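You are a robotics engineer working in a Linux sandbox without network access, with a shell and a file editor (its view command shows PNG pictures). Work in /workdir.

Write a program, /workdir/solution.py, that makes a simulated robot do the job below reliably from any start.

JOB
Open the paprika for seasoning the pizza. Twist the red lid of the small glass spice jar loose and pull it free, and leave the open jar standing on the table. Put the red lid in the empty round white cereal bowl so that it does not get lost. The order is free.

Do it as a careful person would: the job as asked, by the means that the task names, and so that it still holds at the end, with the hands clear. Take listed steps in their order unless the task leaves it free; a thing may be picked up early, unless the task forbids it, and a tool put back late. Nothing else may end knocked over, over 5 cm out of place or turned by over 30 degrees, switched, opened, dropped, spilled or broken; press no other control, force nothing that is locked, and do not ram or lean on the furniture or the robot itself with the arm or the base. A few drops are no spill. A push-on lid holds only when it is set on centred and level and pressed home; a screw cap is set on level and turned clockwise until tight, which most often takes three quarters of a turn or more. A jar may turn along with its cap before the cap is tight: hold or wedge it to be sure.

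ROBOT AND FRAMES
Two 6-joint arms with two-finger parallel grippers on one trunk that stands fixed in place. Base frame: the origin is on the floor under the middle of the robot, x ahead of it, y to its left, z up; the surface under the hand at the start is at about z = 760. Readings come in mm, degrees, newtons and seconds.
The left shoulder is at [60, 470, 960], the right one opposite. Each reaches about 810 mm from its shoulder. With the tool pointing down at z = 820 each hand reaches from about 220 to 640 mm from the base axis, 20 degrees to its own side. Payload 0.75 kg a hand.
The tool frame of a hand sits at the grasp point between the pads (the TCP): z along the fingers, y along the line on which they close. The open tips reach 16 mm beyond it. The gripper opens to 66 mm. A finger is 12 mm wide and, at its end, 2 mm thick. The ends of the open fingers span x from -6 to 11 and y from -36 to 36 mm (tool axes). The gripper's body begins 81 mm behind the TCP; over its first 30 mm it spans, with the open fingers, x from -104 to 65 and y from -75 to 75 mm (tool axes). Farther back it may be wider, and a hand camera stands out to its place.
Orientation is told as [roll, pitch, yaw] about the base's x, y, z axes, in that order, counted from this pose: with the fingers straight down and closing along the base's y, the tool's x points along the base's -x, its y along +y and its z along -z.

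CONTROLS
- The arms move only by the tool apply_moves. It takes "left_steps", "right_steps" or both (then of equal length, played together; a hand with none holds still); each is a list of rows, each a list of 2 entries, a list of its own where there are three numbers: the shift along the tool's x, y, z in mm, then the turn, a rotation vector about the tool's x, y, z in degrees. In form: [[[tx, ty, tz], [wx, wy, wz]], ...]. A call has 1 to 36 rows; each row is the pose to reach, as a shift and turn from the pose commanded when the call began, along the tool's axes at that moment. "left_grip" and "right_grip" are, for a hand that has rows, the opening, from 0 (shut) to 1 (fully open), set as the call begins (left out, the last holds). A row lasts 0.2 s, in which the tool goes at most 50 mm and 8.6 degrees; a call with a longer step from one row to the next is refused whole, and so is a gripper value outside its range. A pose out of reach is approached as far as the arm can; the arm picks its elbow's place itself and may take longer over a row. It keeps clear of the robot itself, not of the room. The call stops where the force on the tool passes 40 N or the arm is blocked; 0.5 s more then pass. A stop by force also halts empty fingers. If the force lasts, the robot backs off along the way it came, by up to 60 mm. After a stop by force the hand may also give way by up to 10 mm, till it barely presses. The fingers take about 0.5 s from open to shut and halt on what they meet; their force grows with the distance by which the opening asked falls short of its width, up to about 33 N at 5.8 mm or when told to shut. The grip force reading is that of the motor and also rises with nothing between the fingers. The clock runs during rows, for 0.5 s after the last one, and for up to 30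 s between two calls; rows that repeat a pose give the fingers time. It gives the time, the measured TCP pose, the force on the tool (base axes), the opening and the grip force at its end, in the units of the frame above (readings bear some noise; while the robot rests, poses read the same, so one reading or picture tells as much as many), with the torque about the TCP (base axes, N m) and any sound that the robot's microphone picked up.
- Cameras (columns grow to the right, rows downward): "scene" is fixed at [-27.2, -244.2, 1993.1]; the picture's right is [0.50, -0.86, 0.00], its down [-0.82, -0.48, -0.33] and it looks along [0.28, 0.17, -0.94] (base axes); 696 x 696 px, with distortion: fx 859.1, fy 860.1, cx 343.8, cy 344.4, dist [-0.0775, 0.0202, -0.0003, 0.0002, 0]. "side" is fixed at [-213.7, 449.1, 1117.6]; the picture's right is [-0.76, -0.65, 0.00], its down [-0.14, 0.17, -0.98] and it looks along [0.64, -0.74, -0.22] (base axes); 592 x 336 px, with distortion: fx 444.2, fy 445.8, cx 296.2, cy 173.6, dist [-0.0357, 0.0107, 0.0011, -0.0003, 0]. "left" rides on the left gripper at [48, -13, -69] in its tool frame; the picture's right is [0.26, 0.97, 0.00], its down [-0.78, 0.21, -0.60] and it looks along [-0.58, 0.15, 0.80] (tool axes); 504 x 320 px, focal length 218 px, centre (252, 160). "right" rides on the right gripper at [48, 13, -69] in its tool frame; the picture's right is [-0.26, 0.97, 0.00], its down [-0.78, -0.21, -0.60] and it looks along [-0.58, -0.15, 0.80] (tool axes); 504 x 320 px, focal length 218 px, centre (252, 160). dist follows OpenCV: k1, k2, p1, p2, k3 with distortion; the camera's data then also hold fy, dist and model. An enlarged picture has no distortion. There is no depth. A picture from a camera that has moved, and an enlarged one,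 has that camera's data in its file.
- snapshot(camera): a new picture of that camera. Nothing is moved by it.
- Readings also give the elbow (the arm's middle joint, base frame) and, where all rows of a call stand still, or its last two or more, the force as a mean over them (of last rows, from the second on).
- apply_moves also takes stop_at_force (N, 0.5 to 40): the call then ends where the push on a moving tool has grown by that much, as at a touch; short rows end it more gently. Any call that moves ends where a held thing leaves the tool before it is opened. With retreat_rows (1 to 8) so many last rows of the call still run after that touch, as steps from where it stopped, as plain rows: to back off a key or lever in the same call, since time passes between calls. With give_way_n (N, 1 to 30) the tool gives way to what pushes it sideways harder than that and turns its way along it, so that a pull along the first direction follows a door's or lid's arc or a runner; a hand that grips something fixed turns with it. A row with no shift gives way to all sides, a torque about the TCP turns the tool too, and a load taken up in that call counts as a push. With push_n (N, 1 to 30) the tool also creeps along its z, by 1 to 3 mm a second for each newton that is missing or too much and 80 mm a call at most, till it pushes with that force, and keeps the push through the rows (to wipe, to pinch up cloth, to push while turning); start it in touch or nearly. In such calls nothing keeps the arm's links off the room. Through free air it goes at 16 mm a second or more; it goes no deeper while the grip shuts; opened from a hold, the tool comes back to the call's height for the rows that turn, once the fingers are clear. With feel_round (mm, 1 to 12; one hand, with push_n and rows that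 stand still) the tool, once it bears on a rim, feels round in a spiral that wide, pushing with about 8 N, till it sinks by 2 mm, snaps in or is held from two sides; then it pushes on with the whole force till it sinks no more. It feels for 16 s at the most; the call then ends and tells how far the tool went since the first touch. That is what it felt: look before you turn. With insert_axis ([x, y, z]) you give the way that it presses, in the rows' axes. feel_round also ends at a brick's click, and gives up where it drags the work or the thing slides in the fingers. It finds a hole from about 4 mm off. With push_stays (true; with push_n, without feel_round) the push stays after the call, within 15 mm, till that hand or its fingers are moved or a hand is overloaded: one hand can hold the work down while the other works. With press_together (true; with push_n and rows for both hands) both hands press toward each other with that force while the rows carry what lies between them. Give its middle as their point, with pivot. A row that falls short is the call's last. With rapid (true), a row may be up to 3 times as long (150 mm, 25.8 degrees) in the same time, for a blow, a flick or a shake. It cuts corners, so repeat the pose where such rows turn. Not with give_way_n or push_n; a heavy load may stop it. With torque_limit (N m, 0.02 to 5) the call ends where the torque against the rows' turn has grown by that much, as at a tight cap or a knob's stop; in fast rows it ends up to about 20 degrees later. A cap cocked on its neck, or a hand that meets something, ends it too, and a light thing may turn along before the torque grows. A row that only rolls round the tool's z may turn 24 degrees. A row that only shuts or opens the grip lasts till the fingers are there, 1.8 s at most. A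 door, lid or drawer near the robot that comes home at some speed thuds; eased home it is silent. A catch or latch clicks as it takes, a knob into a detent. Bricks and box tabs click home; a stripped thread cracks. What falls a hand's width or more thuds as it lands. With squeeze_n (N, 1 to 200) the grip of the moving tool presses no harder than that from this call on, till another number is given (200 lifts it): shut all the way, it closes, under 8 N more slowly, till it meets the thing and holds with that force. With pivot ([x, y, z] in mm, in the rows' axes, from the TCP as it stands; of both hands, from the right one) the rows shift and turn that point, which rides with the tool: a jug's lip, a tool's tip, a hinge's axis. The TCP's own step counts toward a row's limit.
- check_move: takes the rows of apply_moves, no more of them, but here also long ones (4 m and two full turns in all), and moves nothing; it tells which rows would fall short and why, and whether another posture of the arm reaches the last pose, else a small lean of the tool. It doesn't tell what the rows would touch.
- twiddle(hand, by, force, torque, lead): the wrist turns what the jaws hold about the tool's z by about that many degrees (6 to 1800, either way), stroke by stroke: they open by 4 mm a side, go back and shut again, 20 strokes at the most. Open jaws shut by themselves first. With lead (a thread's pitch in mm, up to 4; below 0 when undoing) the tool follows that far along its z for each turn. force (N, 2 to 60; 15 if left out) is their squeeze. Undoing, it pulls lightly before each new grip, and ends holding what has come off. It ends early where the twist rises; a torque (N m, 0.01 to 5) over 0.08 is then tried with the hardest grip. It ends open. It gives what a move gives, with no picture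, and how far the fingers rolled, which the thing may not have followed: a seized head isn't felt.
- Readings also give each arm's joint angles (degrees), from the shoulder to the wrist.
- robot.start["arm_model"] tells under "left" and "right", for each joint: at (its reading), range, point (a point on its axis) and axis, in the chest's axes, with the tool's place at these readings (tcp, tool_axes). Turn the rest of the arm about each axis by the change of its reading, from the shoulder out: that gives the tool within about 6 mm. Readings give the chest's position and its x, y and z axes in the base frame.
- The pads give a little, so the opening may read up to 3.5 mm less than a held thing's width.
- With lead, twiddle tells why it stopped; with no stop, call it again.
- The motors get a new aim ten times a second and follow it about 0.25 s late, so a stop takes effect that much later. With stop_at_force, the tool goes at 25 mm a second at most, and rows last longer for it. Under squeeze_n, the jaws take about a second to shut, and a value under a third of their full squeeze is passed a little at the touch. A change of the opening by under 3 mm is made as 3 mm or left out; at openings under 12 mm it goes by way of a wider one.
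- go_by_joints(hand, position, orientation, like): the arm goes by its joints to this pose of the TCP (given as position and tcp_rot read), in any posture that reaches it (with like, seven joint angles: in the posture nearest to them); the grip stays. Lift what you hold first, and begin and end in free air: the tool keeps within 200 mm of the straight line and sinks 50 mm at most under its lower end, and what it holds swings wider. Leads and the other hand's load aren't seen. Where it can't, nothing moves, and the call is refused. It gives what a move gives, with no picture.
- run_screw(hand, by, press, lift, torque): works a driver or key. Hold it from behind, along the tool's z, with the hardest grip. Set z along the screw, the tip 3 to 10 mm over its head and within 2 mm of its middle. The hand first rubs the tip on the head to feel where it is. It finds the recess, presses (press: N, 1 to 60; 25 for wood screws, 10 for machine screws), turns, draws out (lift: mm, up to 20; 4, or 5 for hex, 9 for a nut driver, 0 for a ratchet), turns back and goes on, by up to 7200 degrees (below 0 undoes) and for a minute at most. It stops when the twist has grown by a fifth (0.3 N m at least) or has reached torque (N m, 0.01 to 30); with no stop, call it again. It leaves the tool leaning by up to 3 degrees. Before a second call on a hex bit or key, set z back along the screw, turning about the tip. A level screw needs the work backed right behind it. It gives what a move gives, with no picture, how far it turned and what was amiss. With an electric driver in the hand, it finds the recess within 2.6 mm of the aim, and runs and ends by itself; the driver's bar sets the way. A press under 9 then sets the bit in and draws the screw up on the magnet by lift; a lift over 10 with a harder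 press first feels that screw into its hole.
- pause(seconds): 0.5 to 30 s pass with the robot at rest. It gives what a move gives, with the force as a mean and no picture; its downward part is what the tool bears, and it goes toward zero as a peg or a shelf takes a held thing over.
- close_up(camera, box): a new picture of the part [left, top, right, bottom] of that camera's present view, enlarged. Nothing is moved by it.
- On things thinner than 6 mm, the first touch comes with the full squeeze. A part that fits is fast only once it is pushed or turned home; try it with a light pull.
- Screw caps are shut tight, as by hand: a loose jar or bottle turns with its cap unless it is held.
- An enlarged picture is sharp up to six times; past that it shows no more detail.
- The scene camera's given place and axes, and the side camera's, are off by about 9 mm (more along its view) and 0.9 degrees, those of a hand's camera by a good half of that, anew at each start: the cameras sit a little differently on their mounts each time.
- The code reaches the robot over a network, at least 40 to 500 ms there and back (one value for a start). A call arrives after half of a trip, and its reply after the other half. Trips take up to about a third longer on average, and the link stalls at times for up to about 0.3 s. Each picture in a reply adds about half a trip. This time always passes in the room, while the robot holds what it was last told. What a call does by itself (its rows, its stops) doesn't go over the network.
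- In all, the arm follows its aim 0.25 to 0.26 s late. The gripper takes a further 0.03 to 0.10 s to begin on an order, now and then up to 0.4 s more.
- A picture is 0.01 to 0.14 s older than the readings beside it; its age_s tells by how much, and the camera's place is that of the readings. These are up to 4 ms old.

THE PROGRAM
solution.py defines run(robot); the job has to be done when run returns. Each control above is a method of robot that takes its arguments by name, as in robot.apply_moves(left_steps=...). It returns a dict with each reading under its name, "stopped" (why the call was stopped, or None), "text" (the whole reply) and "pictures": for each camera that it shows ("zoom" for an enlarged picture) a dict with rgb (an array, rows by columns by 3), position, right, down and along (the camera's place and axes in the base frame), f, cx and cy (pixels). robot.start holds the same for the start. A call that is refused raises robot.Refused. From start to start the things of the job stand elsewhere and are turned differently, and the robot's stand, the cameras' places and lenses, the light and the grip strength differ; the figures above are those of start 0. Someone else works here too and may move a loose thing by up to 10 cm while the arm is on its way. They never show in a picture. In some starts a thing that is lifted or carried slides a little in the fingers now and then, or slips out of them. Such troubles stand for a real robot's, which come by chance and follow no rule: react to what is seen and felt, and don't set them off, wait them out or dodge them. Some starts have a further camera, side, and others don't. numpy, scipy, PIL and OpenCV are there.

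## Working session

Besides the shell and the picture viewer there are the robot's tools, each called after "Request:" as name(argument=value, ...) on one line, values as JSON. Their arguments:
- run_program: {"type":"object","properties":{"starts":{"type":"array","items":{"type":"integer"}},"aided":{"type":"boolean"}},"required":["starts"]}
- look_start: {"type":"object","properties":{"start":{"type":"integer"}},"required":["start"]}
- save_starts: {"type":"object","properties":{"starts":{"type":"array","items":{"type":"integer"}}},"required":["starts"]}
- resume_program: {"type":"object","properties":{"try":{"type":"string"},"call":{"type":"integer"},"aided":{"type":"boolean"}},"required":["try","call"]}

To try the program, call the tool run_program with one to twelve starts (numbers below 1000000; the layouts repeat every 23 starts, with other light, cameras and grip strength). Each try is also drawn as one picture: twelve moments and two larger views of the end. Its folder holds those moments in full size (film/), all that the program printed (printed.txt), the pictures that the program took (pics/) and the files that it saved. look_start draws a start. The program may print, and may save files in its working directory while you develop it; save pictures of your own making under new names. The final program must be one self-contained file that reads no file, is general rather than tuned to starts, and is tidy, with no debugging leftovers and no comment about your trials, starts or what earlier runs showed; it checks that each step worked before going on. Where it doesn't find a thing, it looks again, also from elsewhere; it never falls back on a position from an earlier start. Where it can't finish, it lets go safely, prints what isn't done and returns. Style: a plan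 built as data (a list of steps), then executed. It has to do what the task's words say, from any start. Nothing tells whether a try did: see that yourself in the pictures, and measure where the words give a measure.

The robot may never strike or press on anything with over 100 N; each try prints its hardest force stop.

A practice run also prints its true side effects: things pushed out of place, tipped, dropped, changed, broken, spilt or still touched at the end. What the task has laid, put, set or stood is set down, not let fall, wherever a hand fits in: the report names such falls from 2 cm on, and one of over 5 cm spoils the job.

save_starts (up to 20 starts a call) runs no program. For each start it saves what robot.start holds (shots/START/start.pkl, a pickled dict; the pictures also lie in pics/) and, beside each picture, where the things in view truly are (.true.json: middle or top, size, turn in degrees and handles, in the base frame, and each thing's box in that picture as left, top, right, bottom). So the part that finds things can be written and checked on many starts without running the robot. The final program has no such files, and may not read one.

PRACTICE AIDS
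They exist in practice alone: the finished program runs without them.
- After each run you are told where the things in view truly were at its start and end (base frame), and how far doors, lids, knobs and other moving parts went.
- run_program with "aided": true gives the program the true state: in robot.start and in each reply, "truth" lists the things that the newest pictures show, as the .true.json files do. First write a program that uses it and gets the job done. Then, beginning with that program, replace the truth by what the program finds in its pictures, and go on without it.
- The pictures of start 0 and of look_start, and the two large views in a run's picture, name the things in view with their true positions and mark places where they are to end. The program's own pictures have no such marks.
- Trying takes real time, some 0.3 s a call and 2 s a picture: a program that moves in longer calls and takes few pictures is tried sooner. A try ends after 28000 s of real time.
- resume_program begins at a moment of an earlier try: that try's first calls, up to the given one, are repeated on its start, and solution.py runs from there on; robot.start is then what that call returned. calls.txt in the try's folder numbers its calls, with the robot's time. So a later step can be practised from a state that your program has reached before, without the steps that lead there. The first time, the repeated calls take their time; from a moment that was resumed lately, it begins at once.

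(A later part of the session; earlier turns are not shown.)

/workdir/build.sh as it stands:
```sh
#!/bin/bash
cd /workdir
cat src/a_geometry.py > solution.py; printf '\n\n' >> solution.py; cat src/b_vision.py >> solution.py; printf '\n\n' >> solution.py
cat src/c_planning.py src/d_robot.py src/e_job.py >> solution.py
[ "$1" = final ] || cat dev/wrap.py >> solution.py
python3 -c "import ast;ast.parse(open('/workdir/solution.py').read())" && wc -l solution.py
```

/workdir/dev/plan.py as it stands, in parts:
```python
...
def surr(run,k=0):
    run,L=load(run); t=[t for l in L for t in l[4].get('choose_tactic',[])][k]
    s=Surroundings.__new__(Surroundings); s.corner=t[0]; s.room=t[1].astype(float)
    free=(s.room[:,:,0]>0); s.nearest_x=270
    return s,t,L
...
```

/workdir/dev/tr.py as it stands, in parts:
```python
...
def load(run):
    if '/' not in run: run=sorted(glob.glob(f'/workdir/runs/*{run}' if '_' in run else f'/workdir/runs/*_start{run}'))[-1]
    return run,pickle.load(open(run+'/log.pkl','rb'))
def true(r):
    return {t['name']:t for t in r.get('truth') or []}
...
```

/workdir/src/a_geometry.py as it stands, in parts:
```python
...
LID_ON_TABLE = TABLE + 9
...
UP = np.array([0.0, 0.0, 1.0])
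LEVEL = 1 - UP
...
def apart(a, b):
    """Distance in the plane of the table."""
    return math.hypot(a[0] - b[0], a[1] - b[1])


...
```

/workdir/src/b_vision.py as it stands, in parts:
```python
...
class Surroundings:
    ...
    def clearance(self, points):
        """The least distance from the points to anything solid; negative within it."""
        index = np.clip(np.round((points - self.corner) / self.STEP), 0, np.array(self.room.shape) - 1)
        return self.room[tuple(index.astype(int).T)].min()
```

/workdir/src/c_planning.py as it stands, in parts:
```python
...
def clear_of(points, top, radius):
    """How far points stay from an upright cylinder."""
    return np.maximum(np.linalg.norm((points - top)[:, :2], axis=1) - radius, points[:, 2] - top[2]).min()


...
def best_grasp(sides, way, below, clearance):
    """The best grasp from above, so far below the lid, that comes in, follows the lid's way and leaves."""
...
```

Request:
run_program(starts=[441,442,446,450], aided=true)

```text
start 441: the program ran to its end; ended at 452 s after 255 calls; force stops 0; side effects: none; picture: runs/034_start441/film.png
truly, at the start (base frame, mm): spice jar middle [445.0, 135.0, 810.0], turned -18.0 degrees; lid middle [445.0, 135.0, 854.0], turned -18.0 degrees; small bowl middle [502.0, -164.0, 794.0], turned -7.0 degrees; salt shaker middle [470.0, 320.0, 804.0], turned -90.0 degrees; mozzarella piece middle [634.0, 31.0, 795.0], turned -87.0 degrees; mozzarella piece middle [632.0, 56.0, 794.0], turned -80.0 degrees; mozzarella piece middle [664.0, 8.0, 805.0], turned -89.0 degrees; mozzarella piece middle [647.0, 15.0, 784.0], turned -98.0 degrees; mozzarella piece middle [647.0, 39.0, 778.0], turned -88.0 degrees; mozzarella piece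 middle [671.0, 37.0, 801.0], turned -56.0 degrees; mozzarella crumb middle [627.0, 80.0, 772.0], turned -82.0 degrees; mozzarella piece middle [653.0, 58.0, 791.0], turned -92.0 degrees; mozzarella piece middle [688.0, 2.0, 798.0], turned -91.0 degrees; mozzarella piece middle [675.0, 11.0, 785.0], turned -95.0 degrees; mozzarella piece middle [649.0, 86.0, 790.0], turned -100.0 degrees; mozzarella piece middle [678.0, 37.0, 786.0], turned -84.0 degrees
truly, at the end (base frame, mm): spice jar middle [410.0, 12.0, 810.0], turned -17.0 degrees; lid middle [510.0, -159.0, 777.0], turned -174.0 degrees; small bowl middle [501.0, -165.0, 794.0], turned -7.0 degrees; salt shaker middle [470.0, 320.0, 804.0], turned -90.0 degrees; pizza pan middle [440.0, -680.0, 769.0], turned -90.0 degrees; pastry brush middle [570.0, 630.0, 766.0], turned -85.0 degrees
Trouble: TEST DROP.
Trouble: the lid is not seen lying there.
Done: the open jar stands on the table and its lid lies in the bowl.

start 442: the program ran to its end; ended at 489 s after 373 calls; force stops 0; side effects: spice jar/cap is still touched; picture: runs/034_start442/film.png
truly, at the start (base frame, mm): spice jar middle [325.0, 29.0, 810.0], turned 48.0 degrees; lid middle [325.0, 29.0, 854.0], turned 48.0 degrees; small bowl middle [384.0, -121.0, 794.0], turned -61.0 degrees; salt shaker middle [420.0, 270.0, 804.0], turned -90.0 degrees; mozzarella piece middle [584.0, -19.0, 795.0], turned -87.0 degrees; mozzarella piece middle [582.0, 5.0, 794.0], turned -80.0 degrees; mozzarella piece middle [614.0, -42.0, 805.0], turned -89.0 degrees; mozzarella piece middle [597.0, -35.0, 784.0], turned -98.0 degrees; mozzarella piece middle [599.0, 35.0, 790.0], turned -100.0 degrees; mozzarella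 piece middle [603.0, 8.0, 791.0], turned -92.0 degrees; mozzarella piece middle [621.0, -13.0, 801.0], turned -56.0 degrees; mozzarella piece middle [638.0, -48.0, 798.0], turned -91.0 degrees; square bowl middle [634.0, 15.0, 804.0], turned -90.0 degrees; flowered plate middle [636.0, 217.0, 769.0], turned -90.0 degrees; mozzarella piece middle [660.0, -20.0, 795.0], turned -106.0 degrees; mozzarella piece middle [645.0, 1.0, 774.0], turned -90.0 degrees
truly, at the end (base frame, mm): spice jar middle [329.0, 27.0, 810.0], turned 48.0 degrees; lid middle [100.0, 14.0, 161.0], turned -163.0 degrees; small bowl middle [384.0, -121.0, 794.0], turned -61.0 degrees; salt shaker middle [420.0, 270.0, 804.0], turned -90.0 degrees; pastry brush middle [520.0, 580.0, 766.0], turned -85.0 degrees; wooden spoon middle [600.0, 550.0, 768.0], turned -94.0 degrees; flowered plate middle [636.0, 217.0, 769.0], turned -90.0 degrees
truly, parts that move: oven power switch turns from 0 (shut) to 90 (open) degrees: 0 at the start, 0 to 0 on the way, 0 at the end; oven door turns from 0 (shut) to 88 (open) degrees: 0 at the start, 0 to 0 on the way, 0 at the end
Trouble: TEST DROP.
Trouble: the lid is not seen lying there.
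Trouble: the lid is nowhere to be seen.
Trouble: the lid is not seen lying there.
Trouble: the lid is nowhere to be seen.
Trouble: the lid is not seen lying there.
Trouble: there is no room to hold the jar.
Trouble: the lid is not seen lying there.
Trouble: the lid is nowhere to be seen.
Trouble: the lid is not seen lying there.
Trouble: the lid is nowhere to be seen.
Not done: carry the lid over to the bowl; let go of the jar; lay the lid in the bowl; check that the lid lies in the bowl; check that the open jar stands.

start 446: the program ran to its end; ended at 583 s after 388 calls; force stops 0; side effects: none; picture: runs/034_start446/film.png
truly, at the start (base frame, mm): spice jar middle [324.0, 37.0, 810.0], turned -63.0 degrees; lid middle [324.0, 37.0, 854.0], turned -63.0 degrees; small bowl middle [350.0, -113.0, 794.0], turned 116.0 degrees; salt shaker middle [420.0, 220.0, 804.0], turned -90.0 degrees; mozzarella piece middle [584.0, -69.0, 795.0], turned -87.0 degrees; mozzarella piece middle [582.0, -44.0, 794.0], turned -80.0 degrees; mozzarella piece middle [614.0, -92.0, 805.0], turned -89.0 degrees; mozzarella piece middle [597.0, -85.0, 784.0], turned -98.0 degrees; mozzarella piece middle [597.0, -61.0, 778.0], turned -88.0 degrees; mozzarella piece middle [621.0, -63.0, 801.0], turned -56.0 degrees; mozzarella piece middle [603.0, -42.0, 791.0], turned -92.0 degrees; mozzarella piece middle [599.0, -14.0, 790.0], turned -100.0 degrees; mozzarella piece middle [625.0, -89.0, 785.0], turned -95.0 degrees; mozzarella piece middle [638.0, -98.0, 798.0], turned -91.0 degrees; mozzarella piece middle [628.0, -63.0, 786.0], turned -84.0 degrees; mozzarella piece middle [613.0, -35.0, 778.0], turned -104.0 degrees
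truly, at the end (base frame, mm): spice jar middle [327.0, 39.0, 810.0], turned -56.0 degrees; lid middle [307.0, -38.0, 769.0], turned -169.0 degrees; small bowl middle [350.0, -113.0, 794.0], turned 116.0 degrees; salt shaker middle [420.0, 220.0, 804.0], turned -90.0 degrees; pastry brush middle [520.0, 530.0, 766.0], turned -85.0 degrees; wooden spoon middle [600.0, 500.0, 768.0], turned -94.0 degrees
Trouble: TEST DROP.
Trouble: the lid is not seen lying there.
Trouble: there is no room to grasp the lid.
Trouble: the lid is not seen lying there.
Trouble: there is no room to grasp the lid.
Trouble: the lid is not seen lying there.
Trouble: there is no room to grasp the lid.
Trouble: the lid is not seen lying there.
Trouble: there is no room to grasp the lid.
Trouble: the lid is not seen lying there.
Trouble: there is no room to grasp the lid.
Not done: pick up the lid; carry the lid over to the bowl; let go of the jar; lay the lid in the bowl; check that the lid lies in the bowl; check that the open jar stands.

start 450: the program ran to its end; ended at 747 s after 544 calls; force stops 0; side effects: none; picture: runs/034_start450/film.png
truly, at the start (base frame, mm): spice jar middle [418.0, 96.0, 810.0], turned 87.0 degrees; lid middle [418.0, 96.0, 854.0], turned 87.0 degrees; small bowl middle [440.0, -60.0, 794.0], turned -133.0 degrees; salt shaker middle [520.0, 270.0, 804.0], turned -90.0 degrees; mozzarella piece middle [684.0, -19.0, 795.0], turned -87.0 degrees; mozzarella piece middle [682.0, 5.0, 794.0], turned -80.0 degrees; mozzarella crumb middle [677.0, 30.0, 772.0], turned -82.0 degrees; mozzarella piece middle [697.0, -35.0, 784.0], turned -98.0 degrees; mozzarella piece middle [714.0, -42.0, 805.0], turned -89.0 degrees; mozzarella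 piece middle [697.0, -11.0, 778.0], turned -88.0 degrees; mozzarella piece middle [703.0, 8.0, 791.0], turned -92.0 degrees; mozzarella piece middle [721.0, -13.0, 801.0], turned -56.0 degrees; mozzarella piece middle [699.0, 35.0, 790.0], turned -100.0 degrees; mozzarella piece middle [738.0, -48.0, 798.0], turned -91.0 degrees; square bowl middle [734.0, 15.0, 804.0], turned -90.0 degrees
truly, at the end (base frame, mm): spice jar middle [415.0, 95.0, 810.0], turned 90.0 degrees; lid middle [375.0, -19.0, 769.0], turned -16.0 degrees; small bowl middle [440.0, -60.0, 794.0], turned -133.0 degrees; salt shaker middle [520.0, 270.0, 804.0], turned -90.0 degrees
Trouble: TEST DROP.
Trouble: the lid is not seen lying there.
Trouble: there is no room to grasp the lid.
Trouble: the lid is not seen lying there.
Trouble: there is no room to grasp the lid.
Trouble: the lid is not seen lying there.
Trouble: there is no room to grasp the lid.
Trouble: the lid is not seen lying there.
Trouble: there is no room to grasp the lid.
Trouble: the lid is not seen lying there.
Trouble: there is no room to grasp the lid.
Not done: pick up the lid; carry the lid over to the bowl; let go of the jar; lay the lid in the bowl; check that the lid lies in the bowl; check that the open jar stands.
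```

View /workdir/runs/034_start450/film.png

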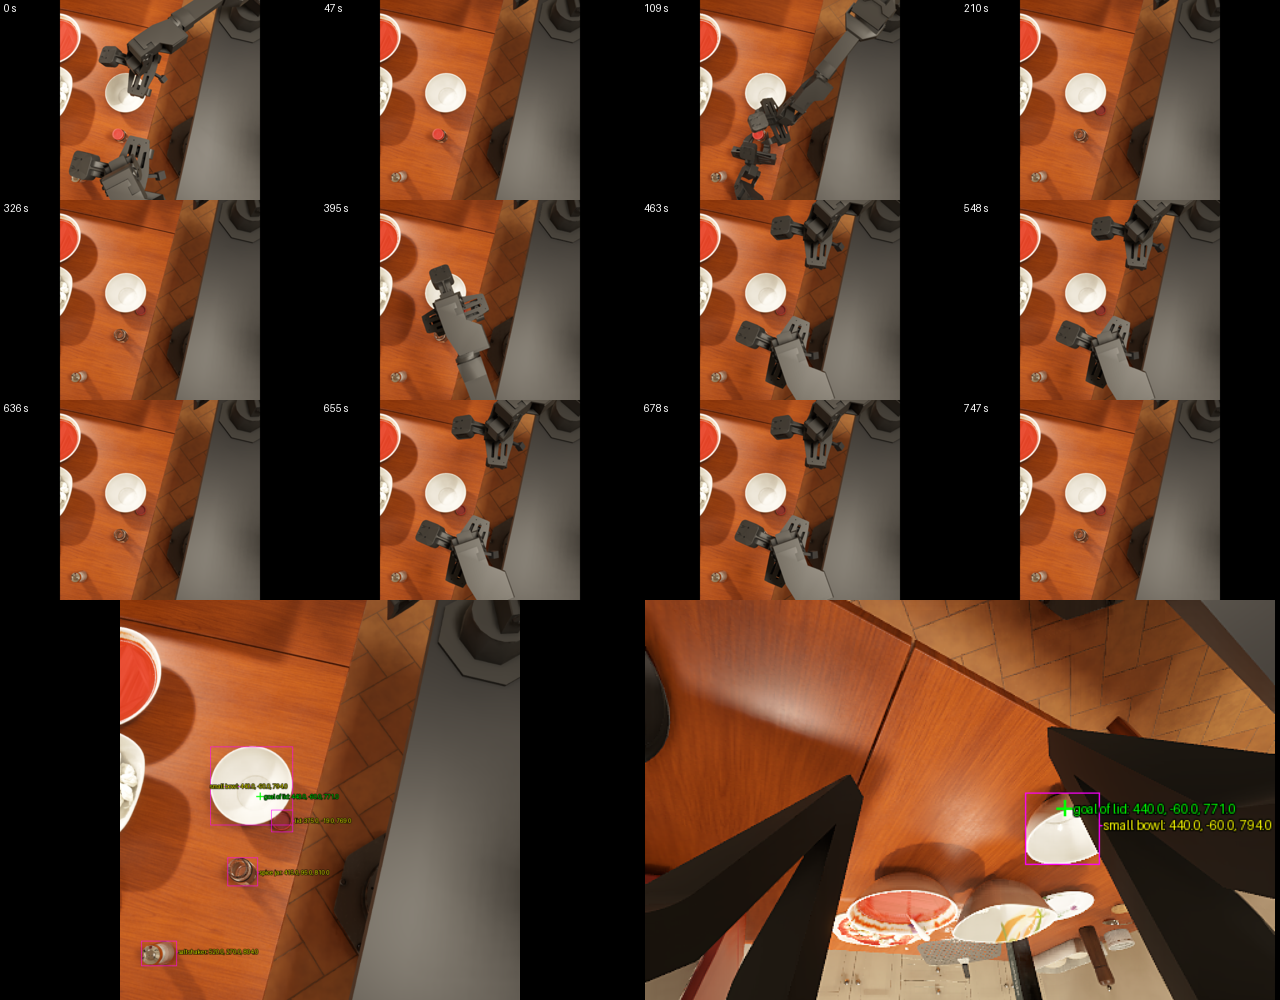

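```bash
cd /workdir && ls runs/034_start450 runs/034_start450/film | head -40; cat dev/wrap.py; grep -l "TEST DROP" runs/*/printed.txt | while read f; do echo "$f $(tail -1 $f | cut -c1-40)"; done; echo; grep -L "TEST DROP" runs/*/printed.txt | xargs grep -H "Trouble" | cut -c1-140 | tail -50
```

```text
runs/034_start450:
calls.txt
film
film.png
log.pkl
pics
printed.txt
solution.py

runs/034_start450/film:
00_0s.png
01_47s.png
02_109s.png
03_210s.png
04_326s.png
05_395s.png
06_463s.png
07_548s.png
08_636s.png
09_655s.png
10_678s.png
11_747s.png


# ---- development logging
import pickle, sys as _sys
np.set_printoptions(precision=1, suppress=True, linewidth=200)
_LOG, _T = [], []
def _strip(r):
    r = dict(r)
    if r.get("pictures"): r["pictures"] = {k: {a: b for a, b in p.items() if a != "rgb"} for k, p in r["pictures"].items()}
    return r
def _who():
    f = _sys._getframe(2); names = []
    while f:
        if f.f_code.co_name not in ("do", "run", "_run", "attempt", "move", "picture", "call", "<module>", "<genexpr>", "<listcomp>", "<lambda>") and "solution" in f.f_code.co_filename: names.append(f.f_code.co_name)
        f = f.f_back
    return ".".join(names[::-1])
class _Proxy:
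    def __init__(s, r):
        s._r = r; s.start = r.start; s.Refused = r.Refused; _LOG.append(("start", {}, _strip(r.start), "", {}))
    def __getattr__(s, name):
        def call(**k):
            r = getattr(s._r, name)(**k); _LOG.append((name, k, _strip(r), _who(), {})); return r
        return call
def _note(key, value): _LOG[-1][4].setdefault(key, []).append(value)
def _tap(name, pick):
    fn = globals()[name]
    def tapped(*a, **k):
        out = fn(*a, **k); _note(name, pick(a, out)); return out
    globals()[name] = tapped
_tap("fit_shape", lambda a, o: (a[1].name, np.array(a[2]), (a[3], .6*a[3]+6), np.array(o.centre), float(o.quality), a[0].eye, a[0].axes))
_tap("spot", lambda a, o: (a[1].name, np.array(o.centre), float(o.quality)))
_tap("fit_mount", lambda a, o: o)
_tap("choose_tactic", lambda a, o: (a[0].corner, a[0].room.astype(np.float16), a[1], o.cost, o.shift, o.heading, tuple(o.stroke), o.carry and tuple(o.carry)))
_arrive = Arm.arrive
def _arrived(self, reply, tcp, axes):
    _note("aim", (self.side, np.array(tcp), axes)); return _arrive(self, reply, tcp, axes)
Arm.arrive = _arrived
_run = run
def run(robot):
    try: _run(_Proxy(robot))
    finally: pickle.dump(_LOG, open("log.pkl", "wb"))
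runs/015_start62/printed.txt Done: the open jar stands on the table a
runs/015_start64/printed.txt Done: the open jar stands on the table a
runs/015_start65/printed.txt Done: the open jar stands on the table a
runs/015_start66/printed.txt Done: the open jar stands on the table a
runs/015_start67/printed.txt Not done: pick up the lid; lay the lid i
runs/015_start70/printed.txt Done: the open jar stands on the table a
runs/016_start62/printed.txt Done: the open jar stands on the table a
runs/016_start64/printed.txt Done: the open jar stands on the table a
runs/016_start65/printed.txt Not done: lay the lid in the bowl; check
runs/016_start66/printed.txt Done: the open jar stands on the table a
runs/016_start67/printed.txt Not done: lay the lid in the bowl; check
runs/016_start73/printed.txt Not done: lay the lid in the bowl; check
runs/018_start61/printed.txt Done: the open jar stands on the table a
runs/018_start62/printed.txt Done: the open jar stands on the table a
runs/018_start64/printed.txt Done: the open jar stands on the table a
runs/018_start65/printed.txt Not done: pick up the lid; carry the lid
runs/018_start66/printed.txt Done: the open jar stands on the table a
runs/018_start67/printed.txt Done: the open jar stands on the table a
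runs/018_start70/printed.txt Done: the open jar stands on the table a
runs/018_start73/printed.txt Done: the open jar stands on the table a
runs/034_start441/printed.txt Done: the open jar stands on the table a
runs/034_start442/printed.txt Not done: carry the lid over to the bowl
runs/034_start446/printed.txt Not done: pick up the lid; carry the lid
runs/034_start450/printed.txt Not done: pick up the lid; carry the lid

runs/013_start22/printed.txt:Trouble: the jar is not seen standing in its place.
runs/014_start51/printed.txt:Trouble: the robot refused go_by_joints: it found no way there; nothing moved.
runs/014_start60/printed.txt:Trouble: the jar is not where it was set down.
runs/017_start109/printed.txt:Trouble: the bowl is not seen where it was.
runs/017_start114/printed.txt:Trouble: the jar is not seen standing in its place.
runs/017_start114/printed.txt:Trouble: the jar is not seen standing in its place.
runs/017_start114/printed.txt:Trouble: the jar is not seen standing in its place.
runs/017_start114/printed.txt:Trouble: the jar is not seen standing in its place.
runs/017_start114/printed.txt:Trouble: the jar is not seen standing in its place.
runs/017_start114/printed.txt:Trouble: the jar is not seen standing in its place.
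runs/017_start98/printed.txt:Trouble: the bowl is not seen where it was.
runs/017_start98/printed.txt:Trouble: the bowl is not seen where it was.
runs/017_start98/printed.txt:Trouble: the bowl is not seen where it was.
runs/017_start98/printed.txt:Trouble: the bowl is not seen where it was.
runs/017_start98/printed.txt:Trouble: the bowl is not seen where it was.
runs/017_start98/printed.txt:Trouble: the bowl is not seen where it was.
runs/017_start98/printed.txt:Trouble: the place is out of the right hand's reach.
runs/019_start120/printed.txt:Trouble: the robot refused go_by_joints: it found no way there; nothing moved.
runs/020_start133/printed.txt:Trouble: the robot refused go_by_joints: it found no way there; nothing moved.
runs/020_start144/printed.txt:Trouble: the robot refused go_by_joints: it found no way there; nothing moved.
runs/021_start160/printed.txt:Trouble: the bowl is not seen where it was.
runs/021_start164/printed.txt:Trouble: the jar is not seen where it was set down.
runs/021_start164/printed.txt:Trouble: the lid is nowhere to be seen.
runs/021_start164/printed.txt:Trouble: the lid is nowhere to be seen.
runs/021_start164/printed.txt:Trouble: the lid is nowhere to be seen.
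runs/021_start164/printed.txt:Trouble: the lid is nowhere to be seen.
runs/021_start164/printed.txt:Trouble: the lid is nowhere to be seen.
runs/023_start229/printed.txt:Trouble: the robot refused go_by_joints: it found no way there; nothing moved.
runs/024_start219/printed.txt:Trouble: the jar is not seen where it was set down.
runs/024_start219/printed.txt:Trouble: the lid is nowhere to be seen.
runs/024_start219/printed.txt:Trouble: the lid is nowhere to be seen.
runs/024_start219/printed.txt:Trouble: the lid is nowhere to be seen.
runs/024_start219/printed.txt:Trouble: the lid is nowhere to be seen.
runs/024_start219/printed.txt:Trouble: the lid is nowhere to be seen.
runs/027_start259/printed.txt:Trouble: the right arm was stopped: stopped in row 4 (right hand): the force on the tool passed its limit at 4
runs/028_start298/printed.txt:Trouble: the lid is not seen where it was.
runs/028_start298/printed.txt:Trouble: the lid is not seen lying there.
runs/028_start298/printed.txt:Trouble: the lid is nowhere to be seen.
runs/028_start298/printed.txt:Trouble: the lid is not seen lying there.
runs/028_start298/printed.txt:Trouble: the lid is nowhere to be seen.
runs/028_start298/printed.txt:Trouble: the lid is not seen lying there.
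runs/028_start298/printed.txt:Trouble: the lid is nowhere to be seen.
runs/028_start298/printed.txt:Trouble: the lid is not seen lying there.
runs/028_start298/printed.txt:Trouble: the lid is nowhere to be seen.
runs/028_start298/printed.txt:Trouble: the lid is not seen lying there.
runs/028_start298/printed.txt:Trouble: the lid is nowhere to be seen.
runs/028_start321/printed.txt:Trouble: the right arm was stopped: stopped in row 2 (right hand): the force on the tool passed its limit at 4
runs/028_start321/printed.txt:Trouble: the lid is not seen lying there.
runs/030_start325/printed.txt:Trouble: the left arm cannot reach its place.
runs/032_start463/printed.txt:Trouble: the bowl is not seen where it was.
```

```bash
cd /workdir && cat dev/plan.py | head -40; cat dev/remap.py | head -40; python3 - <<'E'
import json,glob
f=sorted(glob.glob('shots/0/pics/*scene.true.json'))[0]
d=json.load(open(f))
for t in (d if isinstance(d,list) else d.get('things',d)):
    if 'bowl' in str(t)[:60]: print(t)
E
```

```text
"""plan.py run [k]: map picture and best options of a logged choose_tactic"""
import sys; sys.path.insert(0,'/workdir/dev')
from tr import *
src=''.join(open(f'/workdir/src/{n}.py').read()+'\n' for n in ('a_geometry','b_vision','c_planning'))
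exec(src)
def surr(run,k=0):
    run,L=load(run); t=[t for l in L for t in l[4].get('choose_tactic',[])][k]
    s=Surroundings.__new__(Surroundings); s.corner=t[0]; s.room=t[1].astype(float)
    free=(s.room[:,:,0]>0); s.nearest_x=270
    return s,t,L
def holder_room(s,lid,heading):
    axes=tool(heading,HOLDER_LEAN); way=[lid-back*axes[:,2]+(up-HOLD_BELOW_LID)*UP for back,up in HOLDING_WAY]
    return hand_room(s.clearance,'left',way,axes,-1)
def picture(s,t,name):
    from PIL import Image,ImageDraw
    h=(s.room<=0).sum(2); im=Image.fromarray(np.uint8(255-np.clip(h*18,0,255))[::-1,::-1]).convert('RGB').resize((h.shape[1]*7,h.shape[0]*7),0)
    d=ImageDraw.Draw(im); P=lambda p:(im.size[0]-(p[1]-s.corner[1])-3,im.size[1]-(p[0]-s.corner[0])-3)
    def circ(p,r,c): x,y=P(p); d.ellipse([x-r,y-r,x+r,y+r],outline=c)
    lid=t[2]; circ(lid,22,'red'); circ(lid+t[4],22,'green'); axes=tool(t[5],HOLDER_LEAN)
    for p in HAND@axes.T+lid+t[4]-HOLD_BELOW_LID*UP:
        if p[2]<TABLE+95: circ(p,1,'blue')
    d.text((4,4),name,fill='red'); return im
if __name__=='__main__':
    from PIL import Image
    ims=[]
    for run in sys.argv[1:]:
        s,t,L=surr(run); lid=t[2]; c=best_carry(s,lid,t[4]) if t[4].any() else None
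        print(run,'lid',v(lid),'cost',round(t[3]),v(t[4]),t[5],t[6],'holder room',holder_room(s,lid+t[4],t[5]),'carry',c and round(c.cost))
        ims.append(picture(s,t,run))
    W=Image.new('RGB',(567*min(3,len(ims)),567*((len(ims)+2)//3)),'white')
    for i,im in enumerate(ims): W.paste(im,(567*(i%3),567*(i//3)))
    W.save('/tmp/m.png')
"""rebuild the survey's sightings from a run's log and pictures"""
import sys,json,os; sys.path.insert(0,'/workdir/dev')
from plan import *
from PIL import Image
def sightings(run):
    run,L=load(run); files=sorted(f for f in os.listdir(run+'/pics') if f.endswith('.png'))
    snaps=[l for l in L if l[0]=='snapshot']; files=[f for f in files if not f.startswith('000')]
    out=[]; first=None; scene=None
    for f,(n,k,r,who,notes) in zip(files,snaps):
        cam=k['camera']; assert cam in f,(cam,f)
        pic=dict(r['pictures'][cam]); pic['rgb']=np.array(Image.open(run+'/pics/'+f).convert('RGB'))
        if 'survey.search' in who and first is None:
            s=notes['spot'][-1]
            if s[2]>CLEARLY_SEEN: first=Sighting(LID,cam,View(pic),s[1])
        if who.endswith('survey.sight.look'):
            s=notes['fit_shape'][-1]
            if s[4]>LID.enough: V=View(pic); V.eye,V.axes=s[5],s[6]; out.append(Sighting(LID,cam,V,s[3]))
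        if who.endswith('survey.view'): scene=View(pic); t=notes['choose_tactic'][0]; break
    lid=t[2]; edge=table_edge(scene,first.centre)+lid[0]-first.centre[0]
    return lid,edge,[first,*out],t
if __name__=='__main__':
    lid,edge,S,t=sightings(sys.argv[1]); print(lid,edge)
    W=Image.new('RGB',(504*3,320*3))
    for i,s in enumerate(S):
        rgb=s.view.rgb.copy(); m=s.view.masks['wood']; rgb[m]=rgb[m]*.5+[0,70,0]
        im=Image.fromarray(np.uint8(rgb)); im.thumbnail((504,320)); W.paste(im,(504*(i%3),320*(i//3)))
    W.save('/tmp/m.png')
{'name': 'small bowl', 'centre': [334.0, -140.0, 794.0], 'size': [150.0, 148.0, 68.0], 'yaw': 64.0, 'tilt': 0, 'foot_top_z': [760.0, 828.0], 'box': [352, 304, 454, 404]}
{'name': 'square bowl', 'centre': [634.0, 15.0, 804.0], 'size': [216.0, 216.0, 88.0], 'yaw': -90.0, 'tilt': 0, 'foot_top_z': [760.0, 848.0], 'box': [336, 76, 487, 209]}
```

```bash
cd /workdir && python3 - <<'E'
import json,glob,cv2,numpy as np
ims=[]
for f in sorted(glob.glob('shots/*/pics/*side.true.json'))[:60]:
    d=json.load(open(f))
    ts=d if isinstance(d,list) else d.get('things',d)
    for t in ts:
        if 'small bowl' in str(t)[:80]:
            b=[v for k,v in t.items() if 'box' in k][0]
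            im=cv2.imread(f.replace('.true.json','.png'))
            l,tp,r,bt=[int(x) for x in b]
            c=im[max(tp-10,0):bt+10,max(l-10,0):r+10]
            ims.append(cv2.resize(c,(400,int(400*c.shape[0]/c.shape[1])),interpolation=cv2.INTER_CUBIC)[:300])
ims=[np.pad(i,((0,300-i.shape[0]),(0,0),(0,0))) for i in ims[:6]]
cv2.imwrite('/tmp/b.png',np.vstack([np.hstack(ims[:3]),np.hstack(ims[3:6])]))
E
```

```text
(no output)
```

View /tmp/b.png

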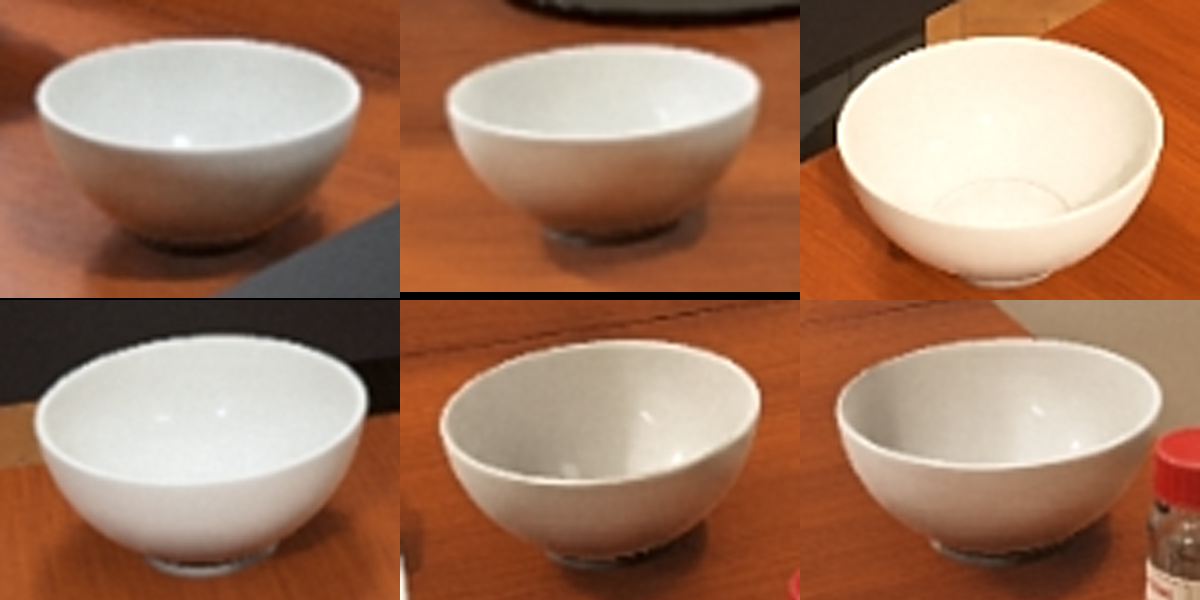

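```bash
cd /workdir && cat > dev/dropcover.py <<'E'
import sys,glob; sys.path.insert(0,'/workdir/dev')
from plan import *
from multiprocessing import Pool
def one(run):
    s,t,L=surr(run); jar=t[2]+t[4]
    bowl=[x[1] for l in L for x in l[4].get('spot',[]) if x[0]=='bowl' and x[2]>.88][0]
    def A(p): return min(clear_of(p,jar+5*UP,22)-23,clear_of(p,bowl,75),s.clearance(p)+14)
    def B(p):
        off=p-bowl; ball=np.maximum(np.linalg.norm(off*np.where(off[:,2:]<0,1,LEVEL),axis=1)-75,off[:,2])
        far=p[np.linalg.norm(off[:,:2],axis=1)>110]
        return min(clear_of(p,jar+5*UP,22)-23,ball.min(),s.clearance(far)+14 if len(far) else 99)
    rng=np.random.default_rng(0); out=[]
    while len(out)<14:
        p=jar+rng.uniform(0,.6)*(bowl-jar)+rng.normal(0,40,3); p[2]=LID_ON_TABLE
        if apart(p,jar)<44 or apart(p,bowl)<68: continue
        r=[best_grasp(sides,[p],-10,c).cost for sides,c in ((['right'],A),(['right'],B),(['left'],B))]
        out.append([apart(p,jar),apart(p,bowl),*r])
    return out
if __name__=='__main__':
    runs=[r.split('/')[-1] for r in sorted(glob.glob('/workdir/runs/03[23]_*'))]
    R=np.vstack(Pool(4).map(one,runs)); np.save('/tmp/R.npy',R)
    for name,c in (('now',R[:,2]),('ball',R[:,3]),('ball both',R[:,3:].min(1))):
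        print(name,'any',np.mean(c<np.inf).round(2),'clear',np.mean(c<300).round(2))
    for lo,hi in ((44,60),(60,80),(80,120),(120,300)):
        m=(R[:,0]>=lo)&(R[:,0]<hi); print(lo,hi,m.sum(),(R[m,2:]<np.inf).mean(0).round(2),(R[m,3:].min(1)<np.inf).mean().round(2))
E
time python3 dev/dropcover.py
```

```text
now any 0.3 clear 0.15
ball any 0.38 clear 0.18
ball both any 0.47 clear 0.21
44 60 90 [0.06 0.07 0.14] 0.2
60 80 105 [0.31 0.4  0.24] 0.48
80 120 109 [0.41 0.53 0.41] 0.61
120 300 32 [0.59 0.69 0.38] 0.75
real	0m21.236s
user	0m41.115s
sys	0m0.136s
```

```bash
cd /workdir && cat > dev/dropcover.py <<'E'
import sys,glob; sys.path.insert(0,'/workdir/dev')
from plan import *
from multiprocessing import Pool
def one(run):
    s,t,L=surr(run); jar=t[2]+t[4]
    bowl=[x[1] for l in L for x in l[4].get('spot',[]) if x[0]=='bowl' and x[2]>.88][0]
    def J(p): return clear_of(p,jar+5*UP,22)-23
    def C(p): return clear_of(p,bowl,75)
    def Bl(p):
        off=p-bowl; return np.maximum(np.linalg.norm(off*np.where(off[:,2:]<0,1,LEVEL),axis=1)-75,off[:,2]).min()
    def M(p): return s.clearance(p)+14
    mn=lambda *f:(lambda p:min(g(p) for g in f))
    V=[lambda p:99,J,C,Bl,M,mn(J,C),mn(J,Bl),mn(J,C,M),mn(J,Bl,M)]
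    rng=np.random.default_rng(0); out=[]
    while len(out)<14:
        p=jar+rng.uniform(0,.6)*(bowl-jar)+rng.normal(0,40,3); p[2]=LID_ON_TABLE
        if apart(p,jar)<44 or apart(p,bowl)<68: continue
        out.append([[best_grasp([side],[p],-10,c).cost for c in V] for side in ('right','left')])
    return out
if __name__=='__main__':
    runs=[r.split('/')[-1] for r in sorted(glob.glob('/workdir/runs/03[23]_*'))]
    R=np.vstack(Pool(4).map(one,runs))
    for i,name in enumerate('none jar cyl ball map jar+cyl jar+ball all all-ball'.split()):
        print(name,(R[:,0,i]<np.inf).mean().round(2),(R[:,1,i]<np.inf).mean().round(2),(R[:,:,i].min(1)<np.inf).mean().round(2))
E
time python3 dev/dropcover.py
```

```text
none 0.99 0.99 1.0
jar 0.69 0.35 0.76
cyl 0.65 0.85 0.87
ball 0.74 0.95 0.99
map 0.68 0.85 0.88
jar+cyl 0.33 0.25 0.42
jar+ball 0.38 0.28 0.47
all 0.3 0.24 0.39
all-ball 0.34 0.25 0.42
real	1m16.155s
user	2m29.981s
sys	0m0.130s
```

```bash
cd /workdir && ./build.sh final && python3 - <<'E'
import ast,re,collections
s=open('solution.py').read(); t=ast.parse(s)
print('long lines',[i+1 for i,l in enumerate(s.split('\n')) if len(l)>120])
print('trailing ws',[i+1 for i,l in enumerate(s.split('\n')) if l!=l.rstrip()])
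words=collections.Counter(re.findall(r'[A-Za-z_]\w*',s))
defs=set()
for n in ast.walk(t):
    if isinstance(n,(ast.FunctionDef,ast.ClassDef)): defs.add(n.name)
    if isinstance(n,ast.Name) and isinstance(n.ctx,ast.Store): defs.add(n.id)
    if isinstance(n,ast.alias): defs.add(n.asname or n.name)
    if isinstance(n,ast.Attribute) and isinstance(n.ctx,ast.Store): defs.add(n.attr)
print('used once',[d for d in defs if words[d]<2])
for f in ast.walk(t):
    if isinstance(f,ast.FunctionDef):
        st={n.id for n in ast.walk(f) if isinstance(n,ast.Name) and isinstance(n.ctx,ast.Store)}|{a.arg for a in f.args.args}
        ld={n.id for n in ast.walk(f) if isinstance(n,ast.Name) and isinstance(n.ctx,ast.Load)}
        if st-ld-{'_','self'}: print('unused in',f.name,st-ld-{'_','self'})
print(re.findall(r'(?i)\b(truth|open\(|pickle|debug|trial|todo|\.json|\.png|sleep)\b',s))
print([l for l in s.split('\n') if '#' in l or 'print(' in l])
for m in re.finditer(r'\n*# -{20}',s): print(m.group().count('\n'),end=' ')
print(repr(s[-60:]))
E
md5sum solution.py; cp solution.py final_candidate.py
```

```text
968 solution.py
long lines []
trailing ws []
used once []
[]
['        print(f"Trouble: {trouble}.")', '# ---------------------------------------------------------------- geometry', '# ---------------------------------------------------------------- vision', '# ---------------------------------------------------------------- planning', '# ---------------------------------------------------------------- robot', '# ---------------------------------------------------------------- the job', '    # ---- looking', '    # ---- opening the jar', '    # ---- placing the lid', '                print("Done: the open jar stands on the table and its lid lies in the bowl.")', '    print("Not done:",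 "; ".join(step.goal for step in plan) + ".")']
3 5 5 3 3 't("Not done:", "; ".join(step.goal for step in plan) + ".")\n'
b7a7589761f7865a5b60d7cdf3b6d8a5  solution.py
```

```bash
cd /workdir && cat > build.sh <<'E'
#!/bin/bash
cd /workdir
cat src/a_geometry.py src/b_vision.py src/c_planning.py src/d_robot.py src/e_job.py > solution.py
[ "$1" = final ] || cat dev/wrap.py >> solution.py
python3 -c "import ast;ast.parse(open('/workdir/solution.py').read())" && wc -l solution.py
E
./build.sh final && python3 - <<'E'
import re
s=open('/workdir/solution.py').read()
print([m.group().count('\n') for m in re.finditer(r'\n*# -{20}',s)], len(re.findall(r'\n{4,}',s)))
E
md5sum solution.py; cp solution.py final_candidate.py
```

```text
964 solution.py
[3, 3, 3, 3, 3] 0
ef528a6889343ab6956ec03d306f37a1  solution.py
```

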